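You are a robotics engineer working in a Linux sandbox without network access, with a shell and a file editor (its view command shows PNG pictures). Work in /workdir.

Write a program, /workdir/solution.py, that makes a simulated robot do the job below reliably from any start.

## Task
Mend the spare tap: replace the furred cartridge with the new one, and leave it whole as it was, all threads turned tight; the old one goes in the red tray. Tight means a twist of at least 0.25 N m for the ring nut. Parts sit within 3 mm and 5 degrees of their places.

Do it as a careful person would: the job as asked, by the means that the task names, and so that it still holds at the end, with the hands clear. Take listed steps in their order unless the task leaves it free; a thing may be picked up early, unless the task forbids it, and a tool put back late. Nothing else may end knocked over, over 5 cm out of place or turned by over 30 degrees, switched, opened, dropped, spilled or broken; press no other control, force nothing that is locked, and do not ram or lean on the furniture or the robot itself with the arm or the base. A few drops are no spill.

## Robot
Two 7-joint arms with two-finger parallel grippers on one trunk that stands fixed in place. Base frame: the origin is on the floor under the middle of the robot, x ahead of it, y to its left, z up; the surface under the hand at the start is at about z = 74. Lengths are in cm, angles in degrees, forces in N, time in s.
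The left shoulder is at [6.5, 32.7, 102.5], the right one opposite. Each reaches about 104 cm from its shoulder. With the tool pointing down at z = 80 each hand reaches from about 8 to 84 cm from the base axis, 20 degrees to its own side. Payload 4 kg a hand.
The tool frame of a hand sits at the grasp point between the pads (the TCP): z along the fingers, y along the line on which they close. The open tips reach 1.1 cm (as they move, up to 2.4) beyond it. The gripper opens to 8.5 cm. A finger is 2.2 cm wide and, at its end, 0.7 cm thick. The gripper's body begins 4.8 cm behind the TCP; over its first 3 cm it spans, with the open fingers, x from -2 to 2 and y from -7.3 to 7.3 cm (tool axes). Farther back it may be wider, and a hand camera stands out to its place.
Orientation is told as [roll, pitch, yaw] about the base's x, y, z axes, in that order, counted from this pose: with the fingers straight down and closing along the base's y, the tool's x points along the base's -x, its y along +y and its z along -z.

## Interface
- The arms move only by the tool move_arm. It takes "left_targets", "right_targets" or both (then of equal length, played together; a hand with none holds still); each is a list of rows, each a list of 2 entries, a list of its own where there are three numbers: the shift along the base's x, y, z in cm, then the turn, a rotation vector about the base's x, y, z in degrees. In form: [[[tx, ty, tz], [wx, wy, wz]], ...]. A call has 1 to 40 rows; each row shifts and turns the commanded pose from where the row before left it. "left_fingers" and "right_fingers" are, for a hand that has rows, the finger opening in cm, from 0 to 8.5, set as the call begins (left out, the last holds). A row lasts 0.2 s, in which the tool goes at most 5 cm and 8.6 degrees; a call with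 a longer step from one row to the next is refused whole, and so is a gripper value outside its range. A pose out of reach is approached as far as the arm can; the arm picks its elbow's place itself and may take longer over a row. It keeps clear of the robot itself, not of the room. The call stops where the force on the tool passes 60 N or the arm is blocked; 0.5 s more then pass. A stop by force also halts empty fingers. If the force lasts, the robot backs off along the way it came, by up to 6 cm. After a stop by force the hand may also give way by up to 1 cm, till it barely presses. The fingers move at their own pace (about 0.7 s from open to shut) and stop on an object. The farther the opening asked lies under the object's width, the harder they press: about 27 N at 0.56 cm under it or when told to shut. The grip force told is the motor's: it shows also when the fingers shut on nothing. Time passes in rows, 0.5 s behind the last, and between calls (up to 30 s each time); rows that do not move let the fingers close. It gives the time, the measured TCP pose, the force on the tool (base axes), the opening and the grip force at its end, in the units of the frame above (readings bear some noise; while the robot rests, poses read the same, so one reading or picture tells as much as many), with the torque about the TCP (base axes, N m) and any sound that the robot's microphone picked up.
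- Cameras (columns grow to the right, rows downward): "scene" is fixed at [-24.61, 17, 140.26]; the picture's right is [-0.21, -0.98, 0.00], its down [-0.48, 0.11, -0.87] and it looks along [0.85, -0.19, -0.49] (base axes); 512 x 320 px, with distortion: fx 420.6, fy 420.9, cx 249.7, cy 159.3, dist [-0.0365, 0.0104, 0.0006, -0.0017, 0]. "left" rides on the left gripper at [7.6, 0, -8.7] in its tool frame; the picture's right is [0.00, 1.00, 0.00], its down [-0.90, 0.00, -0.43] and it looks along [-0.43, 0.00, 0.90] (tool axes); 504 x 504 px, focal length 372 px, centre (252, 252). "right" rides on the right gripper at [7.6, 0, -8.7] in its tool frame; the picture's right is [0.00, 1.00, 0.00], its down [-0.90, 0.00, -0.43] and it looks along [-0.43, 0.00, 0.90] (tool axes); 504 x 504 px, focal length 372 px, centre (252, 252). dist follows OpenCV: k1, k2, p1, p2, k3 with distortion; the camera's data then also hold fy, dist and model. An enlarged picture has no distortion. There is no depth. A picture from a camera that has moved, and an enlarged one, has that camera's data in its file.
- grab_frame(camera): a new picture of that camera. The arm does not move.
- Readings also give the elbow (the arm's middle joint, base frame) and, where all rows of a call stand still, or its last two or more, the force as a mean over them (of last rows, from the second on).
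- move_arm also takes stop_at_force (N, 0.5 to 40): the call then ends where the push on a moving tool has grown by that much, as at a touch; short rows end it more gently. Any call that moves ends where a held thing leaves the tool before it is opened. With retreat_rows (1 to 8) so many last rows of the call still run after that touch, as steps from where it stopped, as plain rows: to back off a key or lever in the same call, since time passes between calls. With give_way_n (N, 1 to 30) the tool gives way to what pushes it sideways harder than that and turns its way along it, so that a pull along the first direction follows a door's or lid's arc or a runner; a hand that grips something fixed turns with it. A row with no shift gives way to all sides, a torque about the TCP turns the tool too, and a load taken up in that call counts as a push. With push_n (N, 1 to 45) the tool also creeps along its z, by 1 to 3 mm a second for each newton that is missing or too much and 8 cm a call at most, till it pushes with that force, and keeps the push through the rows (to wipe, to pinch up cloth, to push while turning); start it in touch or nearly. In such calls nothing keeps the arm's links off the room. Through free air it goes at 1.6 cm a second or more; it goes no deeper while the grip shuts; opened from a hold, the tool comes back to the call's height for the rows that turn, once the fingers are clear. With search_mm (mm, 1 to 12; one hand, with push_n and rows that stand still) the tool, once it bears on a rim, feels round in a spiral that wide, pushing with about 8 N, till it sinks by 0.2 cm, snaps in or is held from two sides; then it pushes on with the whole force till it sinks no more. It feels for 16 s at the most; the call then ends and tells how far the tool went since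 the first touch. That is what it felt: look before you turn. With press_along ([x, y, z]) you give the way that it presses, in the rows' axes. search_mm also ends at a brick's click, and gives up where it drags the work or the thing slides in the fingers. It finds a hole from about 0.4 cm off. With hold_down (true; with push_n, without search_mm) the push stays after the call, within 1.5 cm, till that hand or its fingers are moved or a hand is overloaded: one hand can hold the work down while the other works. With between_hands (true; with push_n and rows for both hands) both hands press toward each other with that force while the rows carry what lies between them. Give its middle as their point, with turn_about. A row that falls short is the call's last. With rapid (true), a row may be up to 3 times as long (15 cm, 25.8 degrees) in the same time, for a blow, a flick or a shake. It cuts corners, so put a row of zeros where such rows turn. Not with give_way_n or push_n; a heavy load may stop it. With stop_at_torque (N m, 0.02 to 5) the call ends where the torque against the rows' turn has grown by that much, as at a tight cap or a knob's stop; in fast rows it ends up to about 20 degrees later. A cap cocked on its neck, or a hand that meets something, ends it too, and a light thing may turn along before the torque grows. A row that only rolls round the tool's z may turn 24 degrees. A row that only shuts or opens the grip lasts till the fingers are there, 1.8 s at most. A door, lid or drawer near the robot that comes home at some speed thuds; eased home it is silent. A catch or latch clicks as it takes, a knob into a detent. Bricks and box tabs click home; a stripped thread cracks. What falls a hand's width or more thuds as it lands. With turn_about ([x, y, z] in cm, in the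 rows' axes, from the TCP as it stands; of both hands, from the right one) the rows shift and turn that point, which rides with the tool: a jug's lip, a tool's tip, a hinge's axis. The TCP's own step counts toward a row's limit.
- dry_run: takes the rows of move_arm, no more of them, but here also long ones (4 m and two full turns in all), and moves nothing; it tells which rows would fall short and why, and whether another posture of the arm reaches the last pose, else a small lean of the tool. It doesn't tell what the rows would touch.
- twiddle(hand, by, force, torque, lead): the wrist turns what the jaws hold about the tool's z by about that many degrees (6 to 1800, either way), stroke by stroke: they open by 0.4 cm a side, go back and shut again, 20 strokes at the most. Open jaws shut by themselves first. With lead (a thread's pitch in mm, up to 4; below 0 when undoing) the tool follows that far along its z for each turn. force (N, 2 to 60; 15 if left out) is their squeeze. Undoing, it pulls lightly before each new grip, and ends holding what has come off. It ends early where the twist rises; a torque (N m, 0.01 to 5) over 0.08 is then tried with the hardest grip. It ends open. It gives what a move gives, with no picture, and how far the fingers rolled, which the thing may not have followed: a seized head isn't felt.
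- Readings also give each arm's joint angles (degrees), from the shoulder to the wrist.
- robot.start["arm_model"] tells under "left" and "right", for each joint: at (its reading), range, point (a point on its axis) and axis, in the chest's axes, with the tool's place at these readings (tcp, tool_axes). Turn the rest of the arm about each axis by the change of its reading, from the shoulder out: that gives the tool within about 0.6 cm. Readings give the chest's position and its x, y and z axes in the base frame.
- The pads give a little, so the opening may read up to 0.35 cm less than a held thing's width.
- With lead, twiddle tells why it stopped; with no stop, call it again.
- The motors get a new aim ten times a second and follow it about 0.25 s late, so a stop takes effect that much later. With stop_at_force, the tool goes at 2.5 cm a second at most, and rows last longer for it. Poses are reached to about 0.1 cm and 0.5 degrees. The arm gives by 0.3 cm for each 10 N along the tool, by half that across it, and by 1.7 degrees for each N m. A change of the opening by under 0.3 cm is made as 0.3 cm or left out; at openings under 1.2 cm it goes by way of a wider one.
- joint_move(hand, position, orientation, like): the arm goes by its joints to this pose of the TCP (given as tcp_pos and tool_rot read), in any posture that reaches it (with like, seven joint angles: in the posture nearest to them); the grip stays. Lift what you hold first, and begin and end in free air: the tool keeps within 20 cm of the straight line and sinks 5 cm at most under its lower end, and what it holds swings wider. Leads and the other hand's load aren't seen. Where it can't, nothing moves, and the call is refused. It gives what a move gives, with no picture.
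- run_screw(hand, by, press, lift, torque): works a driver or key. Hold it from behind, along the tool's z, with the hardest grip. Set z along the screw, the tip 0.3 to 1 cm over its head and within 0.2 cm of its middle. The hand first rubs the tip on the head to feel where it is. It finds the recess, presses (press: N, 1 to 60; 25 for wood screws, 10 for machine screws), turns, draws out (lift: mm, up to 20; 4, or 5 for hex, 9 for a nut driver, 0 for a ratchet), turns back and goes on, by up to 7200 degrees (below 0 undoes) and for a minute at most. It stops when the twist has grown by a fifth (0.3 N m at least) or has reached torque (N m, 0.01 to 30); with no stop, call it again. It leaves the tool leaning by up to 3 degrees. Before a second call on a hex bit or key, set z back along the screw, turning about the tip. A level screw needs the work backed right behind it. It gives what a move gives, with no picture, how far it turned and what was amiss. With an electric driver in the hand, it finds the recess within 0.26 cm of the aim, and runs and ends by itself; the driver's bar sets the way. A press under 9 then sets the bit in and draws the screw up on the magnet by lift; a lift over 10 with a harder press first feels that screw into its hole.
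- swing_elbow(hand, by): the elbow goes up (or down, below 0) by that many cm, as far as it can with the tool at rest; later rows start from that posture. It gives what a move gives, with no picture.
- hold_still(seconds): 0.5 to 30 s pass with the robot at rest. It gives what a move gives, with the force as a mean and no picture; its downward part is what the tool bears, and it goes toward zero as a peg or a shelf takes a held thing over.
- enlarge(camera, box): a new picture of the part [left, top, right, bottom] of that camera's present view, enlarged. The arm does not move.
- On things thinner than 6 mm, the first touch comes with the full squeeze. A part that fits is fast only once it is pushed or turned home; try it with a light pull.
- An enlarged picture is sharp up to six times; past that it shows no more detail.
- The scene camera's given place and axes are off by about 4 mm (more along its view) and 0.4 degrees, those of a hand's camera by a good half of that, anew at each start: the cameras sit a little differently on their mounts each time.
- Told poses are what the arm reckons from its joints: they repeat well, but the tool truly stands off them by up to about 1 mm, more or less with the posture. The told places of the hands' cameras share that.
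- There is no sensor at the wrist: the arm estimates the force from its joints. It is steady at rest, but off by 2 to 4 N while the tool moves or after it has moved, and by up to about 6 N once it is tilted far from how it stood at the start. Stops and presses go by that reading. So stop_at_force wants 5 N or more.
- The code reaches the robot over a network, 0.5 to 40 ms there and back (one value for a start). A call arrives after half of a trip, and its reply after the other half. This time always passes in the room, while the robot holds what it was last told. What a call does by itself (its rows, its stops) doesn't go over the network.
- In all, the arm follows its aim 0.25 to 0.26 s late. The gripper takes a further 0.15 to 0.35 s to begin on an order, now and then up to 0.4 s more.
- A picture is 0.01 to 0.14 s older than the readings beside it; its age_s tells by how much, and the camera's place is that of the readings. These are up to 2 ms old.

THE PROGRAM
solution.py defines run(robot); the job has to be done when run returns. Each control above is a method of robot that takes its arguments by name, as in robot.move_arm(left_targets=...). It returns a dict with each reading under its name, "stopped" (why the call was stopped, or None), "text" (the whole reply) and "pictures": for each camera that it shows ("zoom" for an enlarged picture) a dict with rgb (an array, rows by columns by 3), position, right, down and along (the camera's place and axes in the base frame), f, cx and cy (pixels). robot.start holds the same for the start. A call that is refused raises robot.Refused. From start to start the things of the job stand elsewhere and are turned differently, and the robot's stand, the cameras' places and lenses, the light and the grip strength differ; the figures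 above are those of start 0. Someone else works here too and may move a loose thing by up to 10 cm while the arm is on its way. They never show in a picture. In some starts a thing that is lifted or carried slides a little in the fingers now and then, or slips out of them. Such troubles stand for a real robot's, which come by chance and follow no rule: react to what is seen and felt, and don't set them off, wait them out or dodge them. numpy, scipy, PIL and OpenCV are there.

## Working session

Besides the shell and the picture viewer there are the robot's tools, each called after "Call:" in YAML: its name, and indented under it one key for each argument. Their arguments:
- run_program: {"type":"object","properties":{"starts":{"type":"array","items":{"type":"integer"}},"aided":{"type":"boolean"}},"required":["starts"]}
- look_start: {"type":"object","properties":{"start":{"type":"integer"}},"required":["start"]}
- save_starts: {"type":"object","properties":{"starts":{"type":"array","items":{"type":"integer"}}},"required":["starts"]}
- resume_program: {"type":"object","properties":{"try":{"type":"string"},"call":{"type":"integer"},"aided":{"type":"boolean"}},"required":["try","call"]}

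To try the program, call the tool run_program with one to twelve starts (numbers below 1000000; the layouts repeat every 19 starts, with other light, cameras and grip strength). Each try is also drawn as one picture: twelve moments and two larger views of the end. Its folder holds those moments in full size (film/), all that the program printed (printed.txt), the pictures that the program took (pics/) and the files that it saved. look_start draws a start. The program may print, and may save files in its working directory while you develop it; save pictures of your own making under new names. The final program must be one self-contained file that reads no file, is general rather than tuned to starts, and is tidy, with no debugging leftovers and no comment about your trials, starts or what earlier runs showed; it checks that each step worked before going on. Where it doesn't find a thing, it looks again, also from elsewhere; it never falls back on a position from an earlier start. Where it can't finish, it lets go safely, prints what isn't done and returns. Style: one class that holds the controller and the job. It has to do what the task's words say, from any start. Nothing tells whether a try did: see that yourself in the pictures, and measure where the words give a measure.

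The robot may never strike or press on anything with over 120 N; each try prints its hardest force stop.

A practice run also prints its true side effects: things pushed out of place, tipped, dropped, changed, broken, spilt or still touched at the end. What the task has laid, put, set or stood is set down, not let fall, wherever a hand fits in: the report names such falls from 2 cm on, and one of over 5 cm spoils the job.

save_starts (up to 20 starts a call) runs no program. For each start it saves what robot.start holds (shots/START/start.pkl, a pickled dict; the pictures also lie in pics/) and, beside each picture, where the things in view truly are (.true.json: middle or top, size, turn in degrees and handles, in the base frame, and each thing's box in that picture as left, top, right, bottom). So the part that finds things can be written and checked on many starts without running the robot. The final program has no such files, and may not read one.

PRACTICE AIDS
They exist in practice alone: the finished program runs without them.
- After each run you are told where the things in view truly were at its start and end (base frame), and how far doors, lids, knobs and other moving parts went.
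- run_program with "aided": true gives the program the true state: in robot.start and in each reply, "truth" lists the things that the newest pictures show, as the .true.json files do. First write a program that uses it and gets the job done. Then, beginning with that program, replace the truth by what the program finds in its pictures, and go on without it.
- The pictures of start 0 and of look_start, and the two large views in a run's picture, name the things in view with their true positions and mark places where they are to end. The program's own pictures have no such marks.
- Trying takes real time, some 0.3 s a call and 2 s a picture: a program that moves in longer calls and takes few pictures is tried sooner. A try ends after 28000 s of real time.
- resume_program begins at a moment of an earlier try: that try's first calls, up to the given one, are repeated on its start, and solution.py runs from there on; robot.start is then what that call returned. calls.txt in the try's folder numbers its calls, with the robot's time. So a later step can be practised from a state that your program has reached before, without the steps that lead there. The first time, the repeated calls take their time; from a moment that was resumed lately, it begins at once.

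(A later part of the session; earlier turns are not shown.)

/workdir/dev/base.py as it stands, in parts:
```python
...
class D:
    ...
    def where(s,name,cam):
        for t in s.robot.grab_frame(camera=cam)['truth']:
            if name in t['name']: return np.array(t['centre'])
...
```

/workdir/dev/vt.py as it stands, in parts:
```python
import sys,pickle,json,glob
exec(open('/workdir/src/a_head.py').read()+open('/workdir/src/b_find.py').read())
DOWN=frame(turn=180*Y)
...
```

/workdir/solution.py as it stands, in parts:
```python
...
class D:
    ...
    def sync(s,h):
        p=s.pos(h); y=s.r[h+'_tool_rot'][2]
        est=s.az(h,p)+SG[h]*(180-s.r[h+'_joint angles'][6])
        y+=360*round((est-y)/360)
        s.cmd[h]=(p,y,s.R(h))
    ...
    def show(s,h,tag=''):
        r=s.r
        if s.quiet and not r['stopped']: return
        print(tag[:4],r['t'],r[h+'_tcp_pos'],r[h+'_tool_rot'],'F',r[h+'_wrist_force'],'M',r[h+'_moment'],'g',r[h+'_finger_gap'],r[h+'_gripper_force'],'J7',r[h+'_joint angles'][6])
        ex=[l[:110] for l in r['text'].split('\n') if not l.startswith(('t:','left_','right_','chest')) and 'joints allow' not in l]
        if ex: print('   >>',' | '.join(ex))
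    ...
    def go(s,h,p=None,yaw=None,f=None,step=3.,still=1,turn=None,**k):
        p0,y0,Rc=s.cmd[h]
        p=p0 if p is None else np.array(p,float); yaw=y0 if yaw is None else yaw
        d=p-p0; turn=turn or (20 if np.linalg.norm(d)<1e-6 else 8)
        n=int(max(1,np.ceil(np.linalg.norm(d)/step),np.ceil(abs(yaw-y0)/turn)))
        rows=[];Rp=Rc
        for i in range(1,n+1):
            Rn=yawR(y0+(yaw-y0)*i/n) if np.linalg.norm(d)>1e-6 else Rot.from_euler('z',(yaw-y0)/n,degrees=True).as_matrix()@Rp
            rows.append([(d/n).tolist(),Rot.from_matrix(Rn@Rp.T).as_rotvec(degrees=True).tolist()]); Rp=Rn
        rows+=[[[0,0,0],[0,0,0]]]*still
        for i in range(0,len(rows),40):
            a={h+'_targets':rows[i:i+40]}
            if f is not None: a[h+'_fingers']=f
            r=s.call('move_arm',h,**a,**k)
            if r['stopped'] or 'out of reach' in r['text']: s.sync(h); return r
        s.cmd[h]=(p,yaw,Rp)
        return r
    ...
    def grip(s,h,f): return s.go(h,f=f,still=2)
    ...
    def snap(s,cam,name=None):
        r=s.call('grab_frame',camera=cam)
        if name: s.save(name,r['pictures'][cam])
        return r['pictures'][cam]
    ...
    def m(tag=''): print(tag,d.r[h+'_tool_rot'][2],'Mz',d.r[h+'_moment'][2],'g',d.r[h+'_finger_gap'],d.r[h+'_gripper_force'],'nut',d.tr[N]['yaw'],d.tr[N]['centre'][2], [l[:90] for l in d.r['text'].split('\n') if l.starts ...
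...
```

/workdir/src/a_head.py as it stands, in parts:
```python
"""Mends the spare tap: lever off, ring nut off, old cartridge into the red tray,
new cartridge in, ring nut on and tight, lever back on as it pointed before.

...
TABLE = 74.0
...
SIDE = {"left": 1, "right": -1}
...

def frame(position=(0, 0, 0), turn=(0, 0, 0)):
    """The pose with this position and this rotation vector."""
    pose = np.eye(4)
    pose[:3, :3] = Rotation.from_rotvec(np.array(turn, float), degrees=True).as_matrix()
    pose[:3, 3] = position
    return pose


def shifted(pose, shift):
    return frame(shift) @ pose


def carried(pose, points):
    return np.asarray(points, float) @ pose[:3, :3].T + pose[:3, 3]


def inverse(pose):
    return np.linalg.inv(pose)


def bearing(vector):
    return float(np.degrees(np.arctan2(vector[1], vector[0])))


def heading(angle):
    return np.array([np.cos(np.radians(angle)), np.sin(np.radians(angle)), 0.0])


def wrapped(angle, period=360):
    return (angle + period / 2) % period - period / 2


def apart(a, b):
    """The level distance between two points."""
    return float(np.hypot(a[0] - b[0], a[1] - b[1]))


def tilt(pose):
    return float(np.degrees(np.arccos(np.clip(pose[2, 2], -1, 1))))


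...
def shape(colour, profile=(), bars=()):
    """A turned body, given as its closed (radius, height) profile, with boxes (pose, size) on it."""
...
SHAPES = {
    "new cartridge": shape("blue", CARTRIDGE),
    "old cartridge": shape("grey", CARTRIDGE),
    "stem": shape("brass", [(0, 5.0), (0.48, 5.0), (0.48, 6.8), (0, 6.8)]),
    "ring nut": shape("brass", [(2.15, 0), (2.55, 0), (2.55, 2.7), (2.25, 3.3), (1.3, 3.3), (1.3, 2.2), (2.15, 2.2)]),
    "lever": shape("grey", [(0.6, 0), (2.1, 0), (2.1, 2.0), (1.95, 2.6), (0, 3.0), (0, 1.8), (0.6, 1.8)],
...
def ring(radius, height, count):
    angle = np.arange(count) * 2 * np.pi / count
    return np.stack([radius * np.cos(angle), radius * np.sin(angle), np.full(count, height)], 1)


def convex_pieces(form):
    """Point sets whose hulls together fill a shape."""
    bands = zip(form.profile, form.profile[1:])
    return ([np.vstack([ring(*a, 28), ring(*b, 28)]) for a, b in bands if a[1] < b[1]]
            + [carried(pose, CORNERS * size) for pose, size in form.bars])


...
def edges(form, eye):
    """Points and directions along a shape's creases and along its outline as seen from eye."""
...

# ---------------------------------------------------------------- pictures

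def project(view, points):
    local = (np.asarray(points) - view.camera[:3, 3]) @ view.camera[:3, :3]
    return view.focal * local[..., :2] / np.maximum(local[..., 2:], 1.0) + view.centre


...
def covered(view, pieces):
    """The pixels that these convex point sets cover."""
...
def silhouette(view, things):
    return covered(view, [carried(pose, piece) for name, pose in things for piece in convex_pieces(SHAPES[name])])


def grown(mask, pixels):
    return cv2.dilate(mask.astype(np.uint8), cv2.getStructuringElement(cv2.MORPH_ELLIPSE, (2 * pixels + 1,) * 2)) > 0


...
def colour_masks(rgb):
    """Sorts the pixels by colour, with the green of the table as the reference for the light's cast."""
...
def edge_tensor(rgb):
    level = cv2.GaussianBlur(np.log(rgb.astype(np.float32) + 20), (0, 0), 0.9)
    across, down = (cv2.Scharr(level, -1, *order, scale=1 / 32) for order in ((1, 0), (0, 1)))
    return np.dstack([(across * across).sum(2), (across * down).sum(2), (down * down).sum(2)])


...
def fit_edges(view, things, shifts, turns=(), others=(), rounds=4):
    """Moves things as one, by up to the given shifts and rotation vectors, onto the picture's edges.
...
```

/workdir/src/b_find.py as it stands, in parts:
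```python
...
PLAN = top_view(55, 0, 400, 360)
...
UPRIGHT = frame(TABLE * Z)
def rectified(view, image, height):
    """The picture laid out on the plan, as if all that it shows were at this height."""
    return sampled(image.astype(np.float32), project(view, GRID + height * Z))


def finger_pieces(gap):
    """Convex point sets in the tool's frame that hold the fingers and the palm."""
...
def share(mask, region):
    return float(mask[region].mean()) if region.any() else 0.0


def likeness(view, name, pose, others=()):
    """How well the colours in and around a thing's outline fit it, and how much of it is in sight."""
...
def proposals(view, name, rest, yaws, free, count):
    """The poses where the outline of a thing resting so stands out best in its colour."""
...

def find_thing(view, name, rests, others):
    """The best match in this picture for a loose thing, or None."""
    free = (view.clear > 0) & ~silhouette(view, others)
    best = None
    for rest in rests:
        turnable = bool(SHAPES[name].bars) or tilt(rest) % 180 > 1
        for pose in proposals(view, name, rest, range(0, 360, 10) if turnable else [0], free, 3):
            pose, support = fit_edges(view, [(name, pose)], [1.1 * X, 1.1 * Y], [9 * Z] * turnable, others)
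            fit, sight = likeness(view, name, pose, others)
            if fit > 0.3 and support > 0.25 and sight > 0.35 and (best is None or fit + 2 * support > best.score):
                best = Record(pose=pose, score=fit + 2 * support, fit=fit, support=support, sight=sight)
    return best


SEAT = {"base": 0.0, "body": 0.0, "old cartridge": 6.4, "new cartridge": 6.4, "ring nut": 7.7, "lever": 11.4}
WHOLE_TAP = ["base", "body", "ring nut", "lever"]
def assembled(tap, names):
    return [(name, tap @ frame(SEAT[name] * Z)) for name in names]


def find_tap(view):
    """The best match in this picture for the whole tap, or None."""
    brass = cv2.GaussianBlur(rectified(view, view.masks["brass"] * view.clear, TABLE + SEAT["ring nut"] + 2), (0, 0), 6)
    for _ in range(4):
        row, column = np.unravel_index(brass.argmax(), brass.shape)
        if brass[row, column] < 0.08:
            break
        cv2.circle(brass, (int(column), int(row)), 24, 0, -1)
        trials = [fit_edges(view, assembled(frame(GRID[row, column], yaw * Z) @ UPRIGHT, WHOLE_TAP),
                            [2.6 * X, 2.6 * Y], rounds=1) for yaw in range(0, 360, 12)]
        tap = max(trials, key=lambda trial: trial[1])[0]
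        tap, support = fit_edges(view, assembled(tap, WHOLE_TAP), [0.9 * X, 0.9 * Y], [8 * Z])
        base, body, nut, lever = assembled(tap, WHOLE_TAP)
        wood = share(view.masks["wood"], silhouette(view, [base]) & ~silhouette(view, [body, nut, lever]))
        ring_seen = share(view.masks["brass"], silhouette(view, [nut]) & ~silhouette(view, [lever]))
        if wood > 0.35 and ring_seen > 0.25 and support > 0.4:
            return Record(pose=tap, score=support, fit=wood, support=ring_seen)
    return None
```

```bash
cd /workdir; python3 - <<'E'
s=open('src/b_find.py').read()
i=s.index('def find_thing'); j=s.index('SEAT = {')
s=s[:i]+'''def is_round(name, pose):
    """Whether a thing in this pose looks the same however it is turned on the table."""
    return not SHAPES[name].bars and abs(pose[2, 2]) > 0.99


def match(view, name, pose, others):
    """Fits a loose thing near this pose. Returns the pose with its ratings, or None if it is not there."""
    pose, support = fit_edges(view, [(name, pose)], [1.1 * X, 1.1 * Y], [] if is_round(name, pose) else [9 * Z], others)
    colour, sight = likeness(view, name, pose, others)
    if colour > 0.35 and support > 0.3 and sight > 0.35:
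        return Record(pose=pose, score=colour + 2 * support, colour=colour, support=support, sight=sight)
    return None


def find_thing(view, name, rests, others):
    """The best match in this picture for a loose thing in one of its resting poses, or None."""
    free = (view.clear > 0) & ~silhouette(view, others)
    matches = [match(view, name, pose, others) for rest in rests
               for pose in proposals(view, name, rest, [0] if is_round(name, rest) else range(0, 360, 10), free, 3)]
    return max(filter(None, matches), key=lambda found: found.score, default=None)


'''+s[j:]
s=s.replace("            return Record(pose=tap, score=support, fit=wood, support=ring_seen)","            return tap")
s=s.replace('"""The best match in this picture for the whole tap, or None."""','"""The pose of the whole tap in this picture, with x along its spout, or None."""')
open('src/b_find.py','w').write(s)
E
cat > src/c_job.py <<'E'


# ---------------------------------------------------------------- the hand

DOWN = frame(turn=180 * Y)
ARM_REACH, WRIST_LENGTH, WRIST_RANGE = 71.5, 31.0, 150
LEANS = (0, 8, 16, 24, 32)
PITCH = 0.15
TRIES = 8
# width: between the pads; opening: to pass round it; tips: the fingers' ends over its underside;
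# entry: how far over its seat it first meets the tap
PARTS = {"lever": Record(width=4.2, opening=6.4, tips=0.25, entry=1.8),
         "ring nut": Record(width=5.05, opening=7.0, tips=0.4, entry=2.8),
         "old cartridge": Record(width=3.5, opening=5.8, tips=2.7, entry=2.2),
         "new cartridge": Record(width=3.5, opening=5.8, tips=2.7, entry=2.2)}
TRAY_FLOOR = 0.4


def tool_pose(position, yaw, lean=0):
    """The tool pointing down, then leant so that its fingers point toward the camera's side."""
    return frame(position, yaw * Z) @ frame(turn=lean * Y) @ DOWN


def tool_yaw(tools):
    turn = tools @ DOWN
    return np.degrees(np.arctan2(turn[..., 1, 0] - turn[..., 0, 1], turn[..., 0, 0] + turn[..., 1, 1]))


def tool_swing(tool):
    """The rotation vector that is left of a tool's turn once its yaw is taken out."""
    return Rotation.from_matrix((tool @ DOWN @ frame(turn=-tool_yaw(tool) * Z))[:3, :3]).as_rotvec(degrees=True)


def grasps(name, leans):
    """Tool poses in a part's frame that hold it across its diameter."""
    yaws = (0, 180) if name == "lever" else range(0, 360, 15)
    heights = [PARTS[name].tips + 0.9 * np.cos(np.radians(lean)) + 1.1 * abs(np.sin(np.radians(lean))) for lean in leans]
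    return np.array([tool_pose(height * Z, yaw, lean) @ frame(-1.4 * Z) for yaw in yaws for lean, height in zip(leans, heights)])


def hand_points(gap):
    """Points on the parts of the hand that can touch something, in the tool's frame."""
    body = [(x, y, -4.8) for x in (-2, 2) for y in np.linspace(-7.3, 7.3, 7)]
    camera = [(x, y, -8.0) for x in (6, 10) for y in (-4.5, -1.5, 1.5, 4.5)]
    return np.vstack([*finger_pieces(gap)[:4], body, camera, ring(4.6, -10, 10)])


def clearances(heights, points):
    """For each set of points: how far it stays from all on the plan that reaches up to it."""
    levels = TABLE + np.arange(0.0, 17.0, 0.5)
    maps = np.array([cv2.distanceTransform((heights <= level).astype(np.uint8), cv2.DIST_L2, 3) / 4 for level in levels])
    level = np.clip((points[..., 2] - TABLE - 0.4) // 0.5, 0, len(levels) - 1).astype(int)
    column, row = np.moveaxis(np.clip(np.round(project(PLAN, points)), 0, np.array(PLAN.size[::-1]) - 1).astype(int), -1, 0)
    return np.where(points[..., 2] > TABLE + 0.1, np.minimum(maps[level, row, column], 20), -5).min(-1)


def spread(poses, points):
    """The points as each of the poses carries them."""
    return points @ np.swapaxes(poses[..., :3, :3], -1, -2) + poses[..., None, :3, 3]


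class TapMender:
    """Drives one arm through the job; the other is kept out of the way."""

    def __init__(self, robot):
        self.robot = robot
        self.reading = robot.start
        self.hand = "right"
        self.aims = {hand: self.tool(hand) for hand in SIDE}
        self.mounts = {hand: np.eye(4) for hand in SIDE}
        self.ground = np.zeros(PLAN.size, bool)
        self.sightings = []
        self.tap = None
        self.places = {}
        self.held = None
        self.grip = None
        self.undone = ["lever off", "ring nut off", "old cartridge in the red tray", "new cartridge in",
                       "ring nut on and tight", "lever on"]

    # ------------------------------------------------------------ moving

    def call(self, control, **arguments):
        self.reading = getattr(self.robot, control)(**arguments)
        return self.reading

    def told(self, quantity):
        return self.reading[f"{self.hand}_{quantity}"]

    def tool(self, hand=None):
        """The measured pose of a hand's tool."""
        hand = hand or self.hand
        pose = frame(self.reading[f"{hand}_tcp_pos"])
        pose[:3, :3] = Rotation.from_euler("xyz", self.reading[f"{hand}_tool_rot"], degrees=True).as_matrix()
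        return pose @ DOWN

    @property
    def aim(self):
        return self.aims[self.hand]

    def shoulder(self, hand=None):
        return np.array([6.5, 32.7 * SIDE[hand or self.hand], 102.5])

    def roll_to(self, goal):
        """The change of yaw that leads to the goal within the range of the last joint."""
        sweep = bearing(goal[:3, 3] - self.shoulder()) - bearing(self.aim[:3, 3] - self.shoulder())
        middle = SIDE[self.hand] * self.told("joint angles")[6] + wrapped(sweep)
        return middle + wrapped(tool_yaw(goal) - tool_yaw(self.aim) - middle)

    def move(self, goal, step=3.0, roll=None, roll_step=8.0, fingers=None, **guard):
        """Moves the tool straight to a pose. Returns whether it got there without a stop."""
        start, roll = self.aim, self.roll_to(goal) if roll is None else roll
        way, swing = goal[:3, 3] - start[:3, 3], tool_swing(goal) - tool_swing(start)
        count = int(max(1, np.ceil(np.linalg.norm(way) / step), np.ceil((abs(roll) + np.linalg.norm(swing)) / roll_step)))
        path = [frame(start[:3, 3] + part * way, tool_swing(start) + part * swing)
                @ tool_pose((0, 0, 0), tool_yaw(start) + part * roll) for part in np.linspace(0, 1, count + 1)]
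        rows = [[(b - a)[:3, 3].tolist(), Rotation.from_matrix(b[:3, :3] @ a[:3, :3].T).as_rotvec(degrees=True).tolist()]
                for a, b in zip(path, path[1:])]
        if fingers is not None:
            guard[f"{self.hand}_fingers"] = fingers
        for first in range(0, count, 40):
            reply = self.call("move_arm", **{f"{self.hand}_targets": rows[first:first + 40]}, **guard)
            self.aims[self.hand] = self.tool() if reply["stopped"] else path[min(first + 40, count)]
            if self.held and ("left the tool" in (reply["stopped"] or "") or not self.grips(self.held)):
                self.note_loss()
                return False
            if reply["stopped"]:
                return False
        return True

    def rise(self, height, **options):
        return self.move(shifted(self.aim, height * Z), roll=0, **options)

    def set_fingers(self, opening):
        self.call("move_arm", **{f"{self.hand}_targets": [[[0, 0, 0], [0, 0, 0]]] * 3, f"{self.hand}_fingers": opening})

    def cruise(self):
        """The height at which the tool and what it holds pass over all that stands on the table."""
        lever_on = self.tap is None or self.on_tap("lever")
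        return TABLE + (20.5 if lever_on else 18.0)

    def travel(self, goal, fingers=None):
        """Goes up, across and down to a pose in free air."""
        here, there = self.aim[2, 3], goal[2, 3]
        height = max(self.cruise(), there) if apart(self.aim[:3, 3], goal[:3, 3]) > 1.5 else there
        if here < height - 0.5 and here < self.cruise() and not self.rise(min(height, self.cruise()) - here):
            return False
        height = max(height, min(here, TABLE + 30)) if apart(self.aim[:3, 3], goal[:3, 3]) > 12 else height
        if not self.move(shifted(goal, (height - there) * Z), fingers=fingers):
            return False
        return height <= there or self.move(goal, step=2.0)

    def settle_on(self, goal):
        """Trims the aim until the measured pose is the goal."""
        for _ in range(2):
            error = goal @ inverse(self.tool())
            trim = shifted(frame(turn=Rotation.from_matrix(error[:3, :3]).as_rotvec(degrees=True)) @ shifted(self.aim, -self.aim[:3, 3]),
                           self.aim[:3, 3] + (goal - self.tool())[:3, 3])
            if np.linalg.norm((goal - self.tool())[:3, 3]) < 0.025:
                break
            if not self.move(trim):
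                return False
        return True

    def clear_arm(self):
        """Takes the present arm up and to its own side."""
        rest = tool_pose((30, 38 * SIDE[self.hand], TABLE + 38), 90 * SIDE[self.hand])
        self.rise(max(0.0, self.cruise() - self.aim[2, 3]))
        self.move(shifted(self.aim, ((rest - self.aim)[:3, 3] * (0.3, 0.0, 0.7))))
        self.move(rest)

    # ------------------------------------------------------------ choosing poses

    def strain(self, tools):
        """How awkward these tool poses are for the arm."""
        wrist = tools[..., :3, 3] - WRIST_LENGTH * tools[..., :3, 2] - self.shoulder()
        wrist[..., 2] += np.maximum(self.cruise() - tools[..., 2, 3], 0)
        twist = wrapped(tool_yaw(tools) - np.degrees(np.arctan2(wrist[..., 1], wrist[..., 0])) - 180)
        lean = np.degrees(np.arccos(np.clip(-tools[..., 2, 2], -1, 1)))
        return (5 * np.maximum(np.linalg.norm(wrist, axis=-1) - ARM_REACH, 0) + lean / 12
                + np.maximum(np.abs(twist) - 90, 0) ** 2 / 600)

    def height_maps(self, without):
        """The heights on the plan of the known things, and of all else that is not bare table."""
        known, prints = np.zeros(PLAN.size), np.zeros(PLAN.size, bool)
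        for name, pose in self.things():
            for piece in convex_pieces(SHAPES[name]):
                points = carried(pose, piece)
                area = covered(PLAN, [points])
                prints |= area
                if name != without:
                    known = np.maximum(known, area * points[:, 2].max())
        return known, ~(self.ground | grown(prints, 4)) * (TABLE + 5.0)

    def crowding(self, name, tools):
        """How near the open hand comes to other things at these tool poses."""
        points = spread(tools, hand_points(PARTS[name].opening))
        known, clutter = (clearances(heights, points) for heights in self.height_maps(name))
        return 10 * np.maximum(1.0 - known, 0) + 0.3 * np.maximum(2.5 - known, 0) + 2 * np.maximum(1.5 - clutter, 0)

    def burden(self, name, tools, goals=None):
        cost = self.strain(tools)
        return cost if goals is not None and goals.on_tap else cost + self.crowding(name, tools)

    def turning(self, tools):
        return np.abs(wrapped(tool_yaw(tools) - tool_yaw(self.aim))) / 400

    def choose_grasp(self, name, goals):
        """The tool pose that takes a part best from where it is to one of the goals."""
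        holds = grasps(name, LEANS)
        tools = self.places[name] @ holds
        cost = self.strain(tools) + self.turning(tools) + (0 if self.on_tap(name) else self.crowding(name, tools))
        onward = self.burden(name, goals.poses[:, None] @ holds, goals) + goals.costs[:, None]
        return tools[np.argmin(cost + onward.min(0))]

    def choose_goal(self, goals):
        """The goal that is best reached with the held part, or None if its grasp suits none."""
        tools = goals.poses @ inverse(self.grip)
        best = np.argmin(self.burden(self.held, tools, goals) + goals.costs + self.turning(tools))
        return goals.poses[best] if self.strain(tools[best]) < 9 else None

    def viewpoint(self, point, height):
        """An easy tool pose at this height whose axis passes through the point."""
        tools = np.array([tool_pose(point, yaw, lean) @ frame((point[2] - height) / np.cos(np.radians(lean)) * Z)
                          for yaw in tool_yaw(self.aim) + np.arange(0, 360, 15) for lean in LEANS])
        return tools[np.argmin(self.strain(tools) + self.turning(tools))]

    def parking_goals(self, name):
        """Free places on the table near the tap."""
        spots = [self.tap[:3, 3] + radius * heading(angle) for radius in np.arange(9, 26, 1.5) for angle in range(0, 360, 10)]
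        yaws = range(0, 360, 30)
        poses = np.array([frame(spot, yaw * Z) for spot in spots for yaw in (yaws if name == "lever" else [0])])
        outline = np.vstack([ring(PARTS[name].width / 2, 0.5, 10)] + [[(x, 0, 0.5) for x in (4, 6, 8)]] * (name == "lever"))
        known, clutter = (clearances(heights, spread(poses, outline)) for heights in self.height_maps(name))
        costs = (0.4 * np.maximum(4.0 - known, 0) ** 2 + 0.25 * np.maximum(5.5 - clutter, 0) ** 2
                 + 0.12 * np.linalg.norm(poses[:, :3, 3] - self.tap[:3, 3], axis=1)
                 + 0.5 * np.maximum(np.linalg.norm((poses[:, :3, 3] - self.shoulder())[:, :2], axis=1) - 63, 0))
        best = np.argsort(costs)[:120 if name == "lever" else 12]
        turns = [0] if name == "lever" else yaws
        return Record(poses=np.array([pose @ frame(turn=yaw * Z) for pose in poses[best] for yaw in turns]),
                      costs=np.repeat(costs[best], len(turns)), on_tap=False)

    def tray_goals(self, name):
        poses = np.array([self.places["tray"] @ frame(TRAY_FLOOR * Z, yaw * Z) for yaw in range(0, 360, 15)])
        return Record(poses=poses, costs=np.zeros(len(poses)), on_tap=False)

    def tap_goals(self, name):
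        yaws = [0] if name == "lever" else range(0, 360, 15)
        poses = np.array([self.tap @ frame(SEAT[name] * Z, yaw * Z) for yaw in yaws])
        return Record(poses=poses, costs=np.zeros(len(poses)), on_tap=True)

    # ------------------------------------------------------------ looking

    def things(self, without=None):
        """All that is known to be there, with its pose."""
        found = list(self.places.items()) + ([] if self.tap is None else assembled(self.tap, ["base", "body"]))
        if self.held:
            found.append((self.held, self.tool() @ self.grip))
        return [(name, pose) for name, pose in found if name != without]

    def on_tap(self, name):
        pose = self.places.get(name)
        return pose is not None and apart(pose[:3, 3], self.tap[:3, 3]) < 1.5 and pose[2, 3] > TABLE + 5

    def make_view(self, picture, hand):
        """A picture with its camera, colour masks and edges. Notes where it shows bare table."""
        told = frame(picture["position"])
        told[:3, :3] = Rotation.from_matrix(np.array([picture[axis] for axis in ("right", "down", "along")]).T).as_matrix()
        rgb = np.ascontiguousarray(picture["rgb"])
        centre = np.array([picture["cx"], picture["cy"]]) - 0.5
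        if np.any(picture.get("dist")):
            lens = np.array([[picture["f"], 0, centre[0]], [0, picture["f"], centre[1]], [0, 0, 1]])
            rgb = cv2.undistort(rgb, lens, np.array(picture["dist"], float))
        view = Record(told=told, camera=told @ self.mounts[hand], focal=picture["f"], centre=centre,
                      size=rgb.shape[:2], masks=colour_masks(rgb), tensor=edge_tensor(rgb))
        fingers = [carried(self.tool(hand), piece) for piece in finger_pieces(self.reading[f"{hand}_finger_gap"])]
        view.clear = (~grown(covered(view, fingers), 5)).astype(np.float32)
        seen = rectified(view, view.clear * ~grown(silhouette(view, self.things()), 5), TABLE) > 0.99
        self.ground[seen] = rectified(view, view.masks["table"], TABLE)[seen] > 0.5
        return view

    def look(self):
        return self.make_view(self.call("grab_frame", camera=self.hand)["pictures"][self.hand], self.hand)

    def survey_poses(self):
        """High viewpoints that together cover the table before the robot."""
        side = SIDE[self.hand]
        return [tool_pose((x, y * side, TABLE + 34), yaw * side)
                for x, y, yaw in ((42, -2, 45), (48, -8, 90), (56, 8, 180), (44, 18, 250), (36, 8, 180), (58, 18, 90))]

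    def survey(self):
        """Finds the tap, the tray and the new cartridge, and picks the arm that reaches them best."""
        best = {}

        def take_in(views):
            for view in views:
                self.tap = find_tap(view) if self.tap is None else self.tap
            others = [] if self.tap is None else assembled(self.tap, WHOLE_TAP)
            for view, name in product(views, ("tray", "new cartridge")):
                found = find_thing(view, name, RESTS[name], others)
                if found and found.support > 0.4 and found.score + found.sight > best.get(name, 0):
                    best[name], self.places[name] = found.score + found.sight, found.pose
            return self.tap is not None and len(best) == 2

        complete = take_in([self.make_view(self.robot.start["pictures"][hand], hand) for hand in SIDE])
        if not complete:
            self.hand = "left"
            self.clear_arm()
            self.hand = "right"
            complete = any(self.travel(pose) and take_in([self.look()]) for pose in self.survey_poses())
        if not complete:
            raise RuntimeError("the tap, the tray or the new cartridge was not found")
        points = [self.tap[:3, 3]] + [pose[:3, 3] for pose in self.places.values()]
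        worker, idle = sorted(SIDE, key=lambda hand: max(apart(point, self.shoulder(hand)) for point in points))
        self.hand = idle
        self.clear_arm()
        self.hand = worker
        self.places.update(assembled(self.tap, ["old cartridge", "ring nut", "lever"]))

    def sight_tap(self, names, reach):
        """Fits these parts of the tap in a new picture, to refine its place and the camera's mounting."""
        view = self.look()
        things = assembled(self.tap, names)
        others = [thing for thing in self.things() if thing[0] not in names]
        pose, _ = fit_edges(view, things, [reach * X, reach * Y], [4 * Z], others)
        tap = pose @ inverse(things[0][1]) @ self.tap
        things = assembled(tap, names)
        pose, support = fit_edges(view, things, [0.3 * X, 0.3 * Y, 0.5 * Z], [1.5 * Z], others)
        if support > 0.35:
            tap = pose @ inverse(things[0][1]) @ tap
            self.sightings.append((view.told, carried(inverse(view.camera), carried(tap, 11 * Z)), bearing(tap[:, 0])))
            self.solve_sightings()
        return support > 0.35

    def solve_sightings(self):
        """Least squares for the tap's axis and the error in the camera's mounting."""
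        rows = [np.diag([4, 4, 4, 230, 230, 230, 0, 0])]
        values = [np.zeros(8)]
        for camera, point, _ in self.sightings:
            axes, ray = camera[:3, :3], camera[:3, :3] @ point / np.linalg.norm(point)
            weight = 50 * np.eye(3) - 38 * np.outer(ray, ray)
            rows.append(weight @ np.hstack([axes, axes @ np.cross(np.eye(3), point).T, -np.eye(3)[:, :2]]))
            values.append(weight @ ((TABLE + 11) * Z - carried(camera, point)))
        solution = np.linalg.lstsq(np.vstack(rows), np.concatenate(values), rcond=None)[0]
        self.mounts[self.hand] = frame(solution[:3], np.degrees(solution[3:6]))
        yaw = bearing(sum(heading(yaw) for _, _, yaw in self.sightings))
        tap = frame((*solution[6:], TABLE), yaw * Z)
        for name in [name for name in self.places if self.on_tap(name)]:
            self.places[name] = tap @ inverse(self.tap) @ self.places[name]
        self.tap = tap

    def measure_tap(self):
        """Looks at the tap from three sides, which also shows how the camera sits on the hand."""
        middle = bearing(self.tap[:3, 3] - self.shoulder()) + 180
        for turn in (-110, 0, 110, 55, -55):
            self.travel(tool_pose(self.tap[:3, 3] + 21 * Z, middle + turn * SIDE[self.hand]), fingers=8.5)
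            self.sight_tap(WHOLE_TAP, 1.0)
            if len(self.sightings) == 3:
                return
        raise RuntimeError("the tap could not be measured")

    def seen_on_tap(self, view, name):
        """The pose of a part that sits on the tap, seated or not, or None."""
        others = self.things(without=name)
        seat = self.tap @ frame(SEAT[name] * Z)
        yaws = [0] if name != "lever" else [0, *range(20, 360, 20)]
        trials = []
        for lift, yaw in product((0.4, 1.4, 2.4), yaws):
            trials.append(fit_edges(view, [(name, seat @ frame(lift * Z, yaw * Z))], [0.15 * X, 0.15 * Y, 0.6 * Z],
                                    [11 * Z] * (name == "lever"), others))
            if trials[-1][1] > 0.5:
                break
        pose, support = max(trials, key=lambda trial: trial[1])
        colour = share(view.masks[SHAPES[name].colour], silhouette(view, [(name, pose)]) & (view.clear > 0))
        self.note("ontap", name, pose, support, colour)
        return pose if support > 0.36 and colour > 0.3 else None

    def note(self, *a):
        pass

    def recognise(self, view, name):
        """Updates a thing's place from this view. Returns how much of it is in sight."""
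        if name in PARTS and apart(self.aim[:3, 3] + 8 * self.aim[:3, 2], self.tap[:3, 3]) < 4:
            pose = self.seen_on_tap(view, name)
            if pose is not None:
                self.places[name] = pose
                return 1.0
        others = [thing for thing in self.things(without=name) if thing[0] != "tray"]
        found = None if self.on_tap(name) else match(view, name, self.places[name], others)
        if not found or found.score < 1.5:
            found = find_thing(view, name, RESTS[name], others)
        self.note("find", name, found)
        if found:
            self.places[name] = found.pose
        return found.sight if found else 0.0

    def locate(self, name):
        """Looks for a thing where it last was, then all around, until it is seen from close above."""
        for _ in range(2):
            last = self.places[name][:3, 3]
            searches = [self.viewpoint(last, self.cruise()), self.viewpoint(last, TABLE + 32),
                        self.viewpoint(self.tap[:3, 3] + 10 * Z, self.cruise()), *self.survey_poses()]
            while searches:
                if not self.travel(searches.pop(0), fingers=None if self.held else 8.5):
                    return False
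                expected = self.aim[:3, 3] + self.aim[:3, 2] * (self.aim[2, 3] - last[2]) / -self.aim[2, 2]
                if self.recognise(self.look(), name):
                    if apart(self.places[name][:3, 3], expected) < 3 and self.aim[2, 3] < self.cruise() + 1:
                        return True
                    if apart(self.places[name][:3, 3], last) > 1:
                        last = self.places[name][:3, 3]
                        searches.insert(0, self.viewpoint(last, self.cruise()))
        raise RuntimeError(f"the {name} was not found")

    def measure_grip(self):
        """Finds how the held part sits between the fingers. Returns the view."""
        view, tool = self.look(), self.tool()
        between = Record(**{**vars(view), "clear": np.ones(view.size, np.float32)})
        pose = tool @ self.grip
        across, along = np.cross(tool[:3, 1], pose[:3, 2]), pose[:3, 2]
        turns = [along] * (self.held == "lever")
        pose, _ = fit_edges(between, [(self.held, pose)], [0.7 * across, 0.9 * along], [14 * t for t in turns])
        pose, support = fit_edges(between, [(self.held, pose)], [0.12 * across, 0.12 * along, 0.12 * tool[:3, 1]], [2 * t for t in turns])
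        self.note("grip", self.held, pose, support)
        if support > 0.25:
            self.grip = inverse(tool) @ pose
        return view

    # ------------------------------------------------------------ handling

    def grips(self, name):
        return abs(self.told("finger_gap") - PARTS[name].width) < 0.45

    def note_loss(self):
        """The held part is gone; it will be looked for under the hand."""
        name, self.held = self.held, None
        pose = self.tool() @ self.grip
        over_tap = apart(pose[:3, 3], self.tap[:3, 3]) < 1.5
        self.places[name] = frame((*pose[:2, 3], TABLE + SEAT[name] * over_tap), bearing(pose[:, 0]) * Z)
        print(f"The {name} slipped out of the fingers; looking for it.")
        self.set_fingers(PARTS[name].opening)

    def close_on(self, name):
        """Shuts the fingers on a part. Returns whether they hold it."""
        self.set_fingers(0)
        if not self.grips(name):
            self.set_fingers(PARTS[name].opening)
            return False
        self.held, self.grip = name, inverse(self.tool()) @ self.places.pop(name)
        self.grip[1, 3] = 0
        return True

    def let_go(self):
        name, self.held = self.held, None
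        self.places[name] = self.tool() @ self.grip
        self.set_fingers(PARTS[name].opening)

    def pick(self, name, goals):
        """Takes a part, checking on the way down that it is still there. Returns whether it is held."""
        grasp = self.choose_grasp(name, goals)
        top = carried(self.places[name], np.vstack(convex_pieces(SHAPES[name])))[:, 2].max()
        hover = max(top + 2.2 - grasp[2, 3], 1.5)
        if not self.travel(shifted(grasp, hover * Z), fingers=PARTS[name].opening):
            return False
        if self.on_tap(name):
            return self.move(grasp, step=0.5, stop_at_force=9) and self.settle_on(grasp) and self.close_on(name)
        for _ in range(2):
            others = [thing for thing in self.things(without=name) if thing[0] != "tray"]
            found = match(self.look(), name, self.places[name], others)
            self.note("track", name, found)
            if not found or apart(found.pose[:3, 3], self.places[name][:3, 3]) > 0.6:
                return False
            grasp, self.places[name] = found.pose @ inverse(self.places[name]) @ grasp, found.pose
            if not self.move(grasp, step=0.5, stop_at_force=8):
                return False
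        return self.close_on(name)

    def lower(self, goal, slack, **options):
        """Lowers the held part until it bears on something. Returns how far over the goal it stands."""
        gap = (self.tool() @ self.grip)[2, 3] - goal[2, 3]
        if gap <= slack + 0.1 or self.rise(slack - gap, step=0.5, stop_at_force=7):
            self.rise(-min(gap, slack) - 0.3, step=0.08, stop_at_force=6)
        return (self.tool() @ self.grip)[2, 3] - goal[2, 3]

    def hold_over(self, goal, height):
        """Brings the held part over a goal and lines it up with it. Returns the view from there, or None."""
        if not self.travel(shifted(goal, height * Z) @ inverse(self.grip)):
            return None
        view = self.measure_grip()
        target = shifted(goal, height * Z) @ inverse(self.grip)
        return view if self.move(target) and self.settle_on(target) else None

    def set_down(self, goal):
        """Stands the held part at the goal. Returns whether it was let go there."""
        if self.hold_over(goal, 3.0) is None:
            return False
        over = self.lower(goal, 0.4)
        self.note("setdown", over)
        if self.held and abs(over) < 0.35:
            self.let_go()
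            return True
        return False

    def park(self):
        """Stands the held part on a free place of the table."""
        for _ in range(3):
            goal = self.choose_goal(self.parking_goals(self.held))
            if goal is None or self.set_down(goal) or not self.held:
                return
            self.rise(3.0)
            self.ground &= ~grown(silhouette(PLAN, [(self.held, goal)]), 4)

    def lay_in_tray(self):
        """Stands the held cartridge in the middle of the tray."""
        for _ in range(3):
            goal = self.choose_goal(self.tray_goals(self.held))
            if goal is None:
                return
            tray = self.places["tray"]
            if not self.travel(shifted(goal, (self.cruise() - TABLE - 6) * Z) @ inverse(self.grip)):
                return
            if not self.recognise(self.look(), "tray"):
                if not self.locate("tray"):
                    return
            elif apart(self.places["tray"][:3, 3], tray[:3, 3]) < 2:
                goal = shifted(goal, (self.places["tray"] - tray)[:3, 3])
                if self.set_down(goal) or not self.held:
                    return

    def insert(self):
        """Lowers the held part onto the tap. Returns whether it went in."""
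        name = self.held
        goal = self.choose_goal(self.tap_goals(name))
        if goal is None:
            return False
        rest = {"ring nut": 0.45, "lever": 0.2}.get(name, 0.0)
        for _ in range(3):
            if self.hold_over(goal, PARTS[name].entry + (3.2 if name == "ring nut" else 0.9)) is None:
                return False
            over = self.lower(shifted(goal, rest * Z), PARTS[name].entry + 0.3 - rest)
            self.note("insert", name, over)
            if not self.held or over < 0.3:
                return bool(self.held)
        return False

    def stroke(self, angle, **options):
        """Turns the tool about the tap's axis, following the thread. Returns how far it turned."""
        start = tool_yaw(self.aim)
        joint = self.told("joint angles")[6]
        climb = PITCH * angle / 360 if self.held else 0.0
        axis = self.tap[:3, 3]
        goal = frame(axis + climb * Z, angle * Z) @ frame(-axis) @ self.aim
        done = self.move(goal, roll=angle, **options)
        self.note("stroke", angle, done, SIDE[self.hand] * (joint - self.told("joint angles")[6]))
        return done

    def room_to_turn(self, way):
        """How far the wrist can still turn anticlockwise (way 1) or clockwise (way -1), with that sign."""
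        return way * WRIST_RANGE + SIDE[self.hand] * self.told("joint angles")[6]

    def regrip_nut(self, turn):
        """Lets the nut go, turns the open hand and takes the nut again."""
        self.let_go()
        self.stroke(turn, roll_step=20)
        nut = self.places["ring nut"]
        grasp = tool_pose((*self.tap[:2, 3], nut[2, 3] + PARTS["ring nut"].tips + 2.3), tool_yaw(self.aim))
        self.places["ring nut"] = frame((*self.tap[:2, 3], nut[2, 3]))
        return self.move(grasp) and self.settle_on(grasp) and self.close_on("ring nut")

    def comes_off(self):
        """Tries the held nut with a light pull."""
        start = self.tool()[2, 3]
        self.rise(0.4, step=0.1)
        free = self.tool()[2, 3] - start > 0.27
        self.note("pull", self.tool()[2, 3] - start, self.told("wrist_force"))
        if self.held and not free:
            self.rise(-0.4)
        return free

    def unscrew(self):
        """Turns the held nut until it lifts off. Returns whether it is free and still held."""
        for _ in range(10):
            if self.comes_off() or not self.held:
                return bool(self.held)
            if not self.regrip_nut(self.room_to_turn(-1)):
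                return False
            self.stroke(self.room_to_turn(1), roll_step=15)
        raise RuntimeError("the ring nut does not come off")

    def screw_tight(self):
        """Runs the held nut down and tightens it. Returns whether it met a firm stop."""
        stalls = 0
        for _ in range(14):
            if abs(self.room_to_turn(-1)) < 90 and not self.regrip_nut(self.room_to_turn(1)):
                return False
            if self.stroke(self.room_to_turn(-1), roll_step=6, stop_at_torque=0.3):
                continue
            if not self.held or not self.regrip_nut(min(70, self.room_to_turn(1))):
                return False
            stalls += 1
            if not self.stroke(-45, roll_step=1.5, stop_at_torque=0.5) or stalls == 3:
                return bool(self.held)
        return False

    def bring(self, name, goals, put, arrived):
        """Takes a part and puts it somewhere, as often as it takes until it is seen to have arrived."""
        for _ in range(TRIES):
            self.locate(name)
            if arrived(name):
                return
            from_tap = self.on_tap(name)
            if not self.pick(name, goals(name)):
                continue
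            if from_tap and name == "ring nut" and not self.unscrew():
                continue
            if self.rise(1.2, step=0.1 if from_tap else 0.3):
                put()
            if self.held:
                self.park()
            if self.held:
                raise RuntimeError(f"no place was found to put the {name} down")
        raise RuntimeError(f"the {name} could not be brought to its place")

    # ------------------------------------------------------------ the job

    def seated(self, name, tolerance=0.2):
        return self.on_tap(name) and abs(self.places[name][2, 3] - TABLE - SEAT[name]) < tolerance

    def in_tray(self, name):
        self.recognise(self.look(), "tray")
        middle = carried(inverse(self.places["tray"]) @ self.places[name], 2.5 * Z)
        return abs(middle[0]) < 3.8 and abs(middle[1]) < 3.0

    def fit_cartridge(self):
        if self.insert():
            self.let_go()

    def fit_nut(self):
        if self.insert():
            self.tight = self.screw_tight()
            if self.held:
                self.let_go()

    def fit_lever(self):
        if self.insert():
            self.rise(-1.0, step=0.1, stop_at_force=28)
            self.snapped = "snap" in self.reading["text"]
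            if self.held:
                self.let_go()

    def mend(self):
        self.tight = self.snapped = False
        self.survey()
        self.measure_tap()
        off = lambda name: not self.on_tap(name)
        steps = [("lever", self.parking_goals, self.park, off),
                 ("ring nut", self.parking_goals, self.park, off),
                 ("old cartridge", self.tray_goals, self.lay_in_tray, self.in_tray),
                 ("new cartridge", self.tap_goals, self.fit_cartridge, self.seated),
                 ("ring nut", self.tap_goals, self.fit_nut, lambda name: self.seated(name) and self.tight),
                 ("lever", self.tap_goals, self.fit_lever, lambda name: self.seated(name) and self.snapped)]
        for step in steps:
            self.bring(*step)
            self.undone.pop(0)
        self.clear_arm()


def run(robot):
    TapMender(robot).mend()
E
cat >> src/b_find.py <<'E'


RESTS = {"tray": [UPRIGHT], "lever": [UPRIGHT], "ring nut": [UPRIGHT], "new cartridge": [UPRIGHT], "old cartridge": [UPRIGHT]}
E
cat > dev/wrap.py <<'E'


# ===== development wrapper (logging only) =====
import pickle, contextlib, traceback, sys, time
TN={'lever':'tap lever','ring nut':'ring nut','old cartridge':'old cartridge','new cartridge':'new cartridge','tray':'red tray'}
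MID={'lever':(3.5,0,2.05),'ring nut':(0,0,1.65),'old cartridge':(0,0,3.4),'new cartridge':(0,0,3.4),'tray':(0,0,0.4)}
class Dev(TapMender):
    def __init__(s,robot):
        s.tr={}; s.n=0; s.nl=0; s.seen(robot.start); super().__init__(robot)
    def seen(s,r):
        for t in r.get('truth',[]):
            if t['name']=='red tray' and 'top' not in t: continue
            n=t['name']
            if 'cartridge' in n and n!='new cartridge': n='old cartridge'
            s.tr[n]=t
    def call(s,control,**k):
        r=super().call(control,**k); s.seen(r); s.n+=1; h=s.hand
        who=[f.name for f in traceback.extract_stack()[:-1] if f.name not in('call','move','run','mend','<module>','bring','<genexpr>','look')][-2:]
        ex=[l[:150] for l in r['text'].split('\n') if not l.startswith(('t:','left_','right_','chest')) and 'joints allow' not in l and l.strip()]
        if control=='move_arm':
            print(f"{s.n:3d} {r['t']:6.1f} {'/'.join(who):24s} {h[0]}",r[h+'_tcp_pos'],r[h+'_tool_rot'],'F',r[h+'_wrist_force'],'Mz',r[h+'_moment'][2],'g',r[h+'_finger_gap'],'J7',r[h+'_joint angles'][6], ('>> '+' | '.join(ex)) if ex else '')
        return r
    def make_view(s,p,hand):
        v=super().make_view(p,hand); s.nl+=1
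        who=[f.name for f in traceback.extract_stack()[:-1] if f.name not in('look','run','mend','<module>','bring')][-1]
        cv2.imwrite(f'v{s.nl:02d}.png',np.asarray(p['rgb'])[...,::-1])
        pickle.dump(dict(pic={k:x for k,x in p.items() if k!='rgb'},hand=hand,r={k:x for k,x in s.reading.items() if k not in('pictures','arm_model')},truth=dict(s.tr),places=dict(s.places),tap=s.tap,held=s.held,grip=s.grip,mount=s.mounts[hand],who=who),open(f'v{s.nl:02d}.pkl','wb'))
        print(f'    v{s.nl:02d} {who}')
        return v
    def err(s,name,pose):
        t=s.tr.get(TN[name]); c=carried(pose,MID[name]); o=f'at {np.round(pose[:3,3],2)} yaw {bearing(pose[:,0]):.1f} tilt {tilt(pose):.0f}'
        if t is None: return o
        return o+f" err {np.round(c-np.array(t.get('centre',t.get('top'))),2)}"+(f" eyaw {wrapped(bearing(pose[:,0])+90-t['yaw']):.1f}" if name=='lever' else '')+(f" ttilt {t['tilt']}" if t.get('tilt') else '')
    def note(s,kind,*a):
        if kind in('ontap','grip'): print('  #',kind,a[0],s.err(a[0],a[1]),np.round(a[2:],2), ('in tool %s'%np.round(carried(inverse(s.tool()),a[1][:3,3]),2)) if kind=='grip' else '')
        elif kind in('find','track'): print('  #',kind,a[0],*([None] if not a[1] else [s.err(a[0],a[1].pose),'c %.2f s %.2f v %.2f'%(a[1].colour,a[1].support,a[1].sight)]))
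        else: print('  #',kind,*[np.round(x,2) if isinstance(x,float) else x for x in a],*(['nut',s.tr['ring nut']['centre'][2],s.tr['ring nut']['yaw']] if kind=='stroke' and 'ring nut' in s.tr else []))
    def solve_sightings(s):
        super().solve_sightings(); m=s.mounts[s.hand]
        res=[np.round(carried(c@m,p)-carried(s.tap,11*Z),2).tolist() for c,p,_ in s.sightings]
        print('  # tap',np.round(s.tap[:2,3],2),'yaws',[round(y,1) for *_,y in s.sightings],'mount',np.round(m[:3,3],2),np.round(Rotation.from_matrix(m[:3,:3]).as_rotvec(degrees=True),2),'res',res,'true',s.tr.get('ring nut',{}).get('centre'))
def run(robot):
    with open('log.txt','w') as f, contextlib.redirect_stdout(f):
        d=Dev(robot); t=time.process_time()
        try: d.mend(); msg='done'
        except Exception as e: traceback.print_exc(file=f); msg='FAIL '+repr(e)
    log=open('log.txt').read()
    print(msg,d.undone,d.hand,'calls',d.n,'looks',d.nl,'t',d.reading['t'],'cpu %.0f'%(time.process_time()-t),'slips',log.count('slipped'))
E
cat > dev/build.sh <<'E'
#!/bin/bash
cd /workdir; cat src/a_head.py src/b_find.py src/c_job.py dev/wrap.py > solution.py; python3 -c "import solution" ; rm -rf __pycache__
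E
chmod +x dev/build.sh; dev/build.sh
```

```text
(no output)
```

Call:
run_program:
  starts: [5]
  aided: true

```text
start 5: the program crashed; ended at 12 s after 6 calls; force stops 0; side effects: none; picture: runs/019_start5/film.png
truly, at the start (base frame, cm): new cartridge middle [53.4, -8.0, 77.4], turned -31.0 degrees; ring nut middle [43.9, 0.1, 83.3], turned -45.0 degrees; tap lever middle [41.4, -2.4, 87.4], turned -45.0 degrees; red tray top [62.3, 4.3, 74.4], turned -45.0 degrees; blue caramel jar middle [58.8, -19.7, 76.2], turned -45.0 degrees; red jam jar middle [65.8, -12.7, 76.2], turned -45.0 degrees; mixer tap leaflet middle [73.8, 18.8, 87.3], turned -43.0 degrees
truly, at the end (base frame, cm): new cartridge middle [53.4, -8.0, 77.4], turned -31.0 degrees; ring nut middle [43.9, 0.1, 83.3], turned -45.0 degrees; tap lever middle [41.4, -2.4, 87.4], turned -45.0 degrees; red tray top [62.3, 4.3, 74.4], turned -45.0 degrees; red tray middle [62.3, 4.3, 75.1], turned -45.0 degrees; blue caramel jar middle [58.8, -19.7, 76.2], turned -45.0 degrees; red jam jar middle [65.8, -12.7, 76.2], turned -45.0 degrees; mixer tap leaflet middle [73.8, 18.8, 87.3], turned -43.0 degrees; brown carton left wall middle [72.5, -25.7, 74.8], turned to 2.0 degrees (shut 90.0, open 0.0); brown carton left bottom flap middle [66.4, -31.9, 74.8], turned to 0.0 degrees (shut 90.0, open 0.0); brown carton left top flap middle [78.7, -19.6, 74.8], turned to 0.0 degrees (shut 90.0, open 0.0)
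truly, parts that move: brown carton left wall turns from 90 (shut) to 0 (open) degrees: 2 at the start, 2 to 2 on the way, 2 at the end; brown carton left bottom flap turns from 90 (shut) to 0 (open) degrees: 0 at the start, 0 to 0 on the way, 0 at the end; brown carton left top flap turns from 90 (shut) to 0 (open) degrees: 0 at the start, 0 to 0 on the way, 0 at the end
Traceback (most recent call last):
  File "solution.py", line 1082, in run
    print(msg,d.undone,d.hand,'calls',d.n,'looks',d.nl,'t',d.reading['t'],'cpu %.0f'%(time.process_time()-t),'slips',log.count('slipped'))
                                                           ~~~~~~~~~^^^^^
KeyError: 't'
```

```bash
cd /workdir; python3 - <<'E'
s=open('src/c_job.py').read()
s=s.replace("        self.reading = getattr(self.robot, control)(**arguments)\n","        self.reading = {**self.reading, **getattr(self.robot, control)(**arguments)}\n")
open('src/c_job.py','w').write(s)
E
dev/build.sh; wc -l src/*; cat runs/019_start5/log.txt | cut -c1-200 | head
```

```text
  242 src/a_head.py
  124 src/b_find.py
  668 src/c_job.py
 1034 total
    v01 survey
    v02 survey
  1    4.8 clear_arm/rise           r [40.54, -21.68, 110.4] [0.0, -0.1, 0.1] F [0.1, 0.0, -0.1] Mz 0.0 g 8.51 J7 154.7 
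  2    5.8 survey/clear_arm         r [37.41, -21.7, 111.49] [0.0, -0.2, 0.1] F [1.0, -1.3, -1.2] Mz 0.02 g 8.51 J7 156.9 
  3    8.8 survey/clear_arm         r [30.04, -38.02, 112.02] [0.3, 0.2, -89.9] F [-0.7, -2.1, -0.2] Mz -0.04 g 8.51 J7 109.2 
  4   10.8 measure_tap/travel       l [43.83, 0.15, 103.98] [0.2, 0.1, 29.2] F [-0.1, -0.1, -0.7] Mz 0.18 g 8.51 J7 99.2 
  5   12.3 measure_tap/travel       l [43.81, 0.09, 95.03] [0.1, 0.2, 29.0] F [1.0, 1.8, -0.7] Mz -0.04 g 8.51 J7 97.0 
Traceback (most recent call last):
  File "solution.py", line 1079, in run
    try: d.mend(); msg='done'
```

Call:
run_program:
  starts: [5]
  aided: true

```text
start 5: the program ran to its end; ended at 439 s after 260 calls; force stops 0; side effects: none; picture: runs/020_start5/film.png
truly, at the start (base frame, cm): new cartridge middle [53.4, -8.0, 77.4], turned -31.0 degrees; ring nut middle [43.9, 0.1, 83.3], turned -45.0 degrees; tap lever middle [41.4, -2.4, 87.4], turned -45.0 degrees; red tray top [62.3, 4.3, 74.4], turned -45.0 degrees; blue caramel jar middle [58.8, -19.7, 76.2], turned -45.0 degrees; red jam jar middle [65.8, -12.7, 76.2], turned -45.0 degrees; mixer tap leaflet middle [73.8, 18.8, 87.3], turned -43.0 degrees
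truly, at the end (base frame, cm): ring nut middle [43.9, 0.1, 83.3], turned -178.0 degrees; tap lever middle [41.5, -2.5, 87.4], turned -44.0 degrees; furred cartridge middle [63.6, 4.2, 77.8], turned -46.0 degrees; red tray top [62.3, 4.3, 74.4], turned -45.0 degrees; striped tea towel middle [48.7, 64.2, 100.8], its own corners [[61.2, 53.0, 88.7], [38.8, 75.1, 87.4], [36.9, 75.1, 89.9], [58.5, 52.8, 88.7]], 6% lying open
truly, parts that move: brown carton left wall turns from 90 (shut) to 0 (open) degrees: 2 at the start, 2 to 2 on the way, 2 at the end; brown carton left bottom flap turns from 90 (shut) to 0 (open) degrees: 0 at the start, 0 to 0 on the way, 0 at the end; brown carton left top flap turns from 90 (shut) to 0 (open) degrees: 0 at the start, 0 to 0 on the way, 0 at the end; brown carton front bottom flap turns from 90 (shut) to 0 (open) degrees: 0 at the start, 0 to 0 on the way, 0 at the end; brown carton front top flap turns from 90 (shut) to 0 (open) degrees: 0 at the start, 0 to 0 on the way, 0 at the end; brown carton back wall turns from 90 (shut) to 0 (open) degrees: 178 at the start, 178 to 178 on the way, 178 at the end; brown carton back bottom flap turns from 90 (shut) to 0 (open) degrees: 0 at the start, 0 to 0 on the way, 0 at the end
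done [] left calls 260 looks 34 t 439.3 cpu 14 slips 0
```

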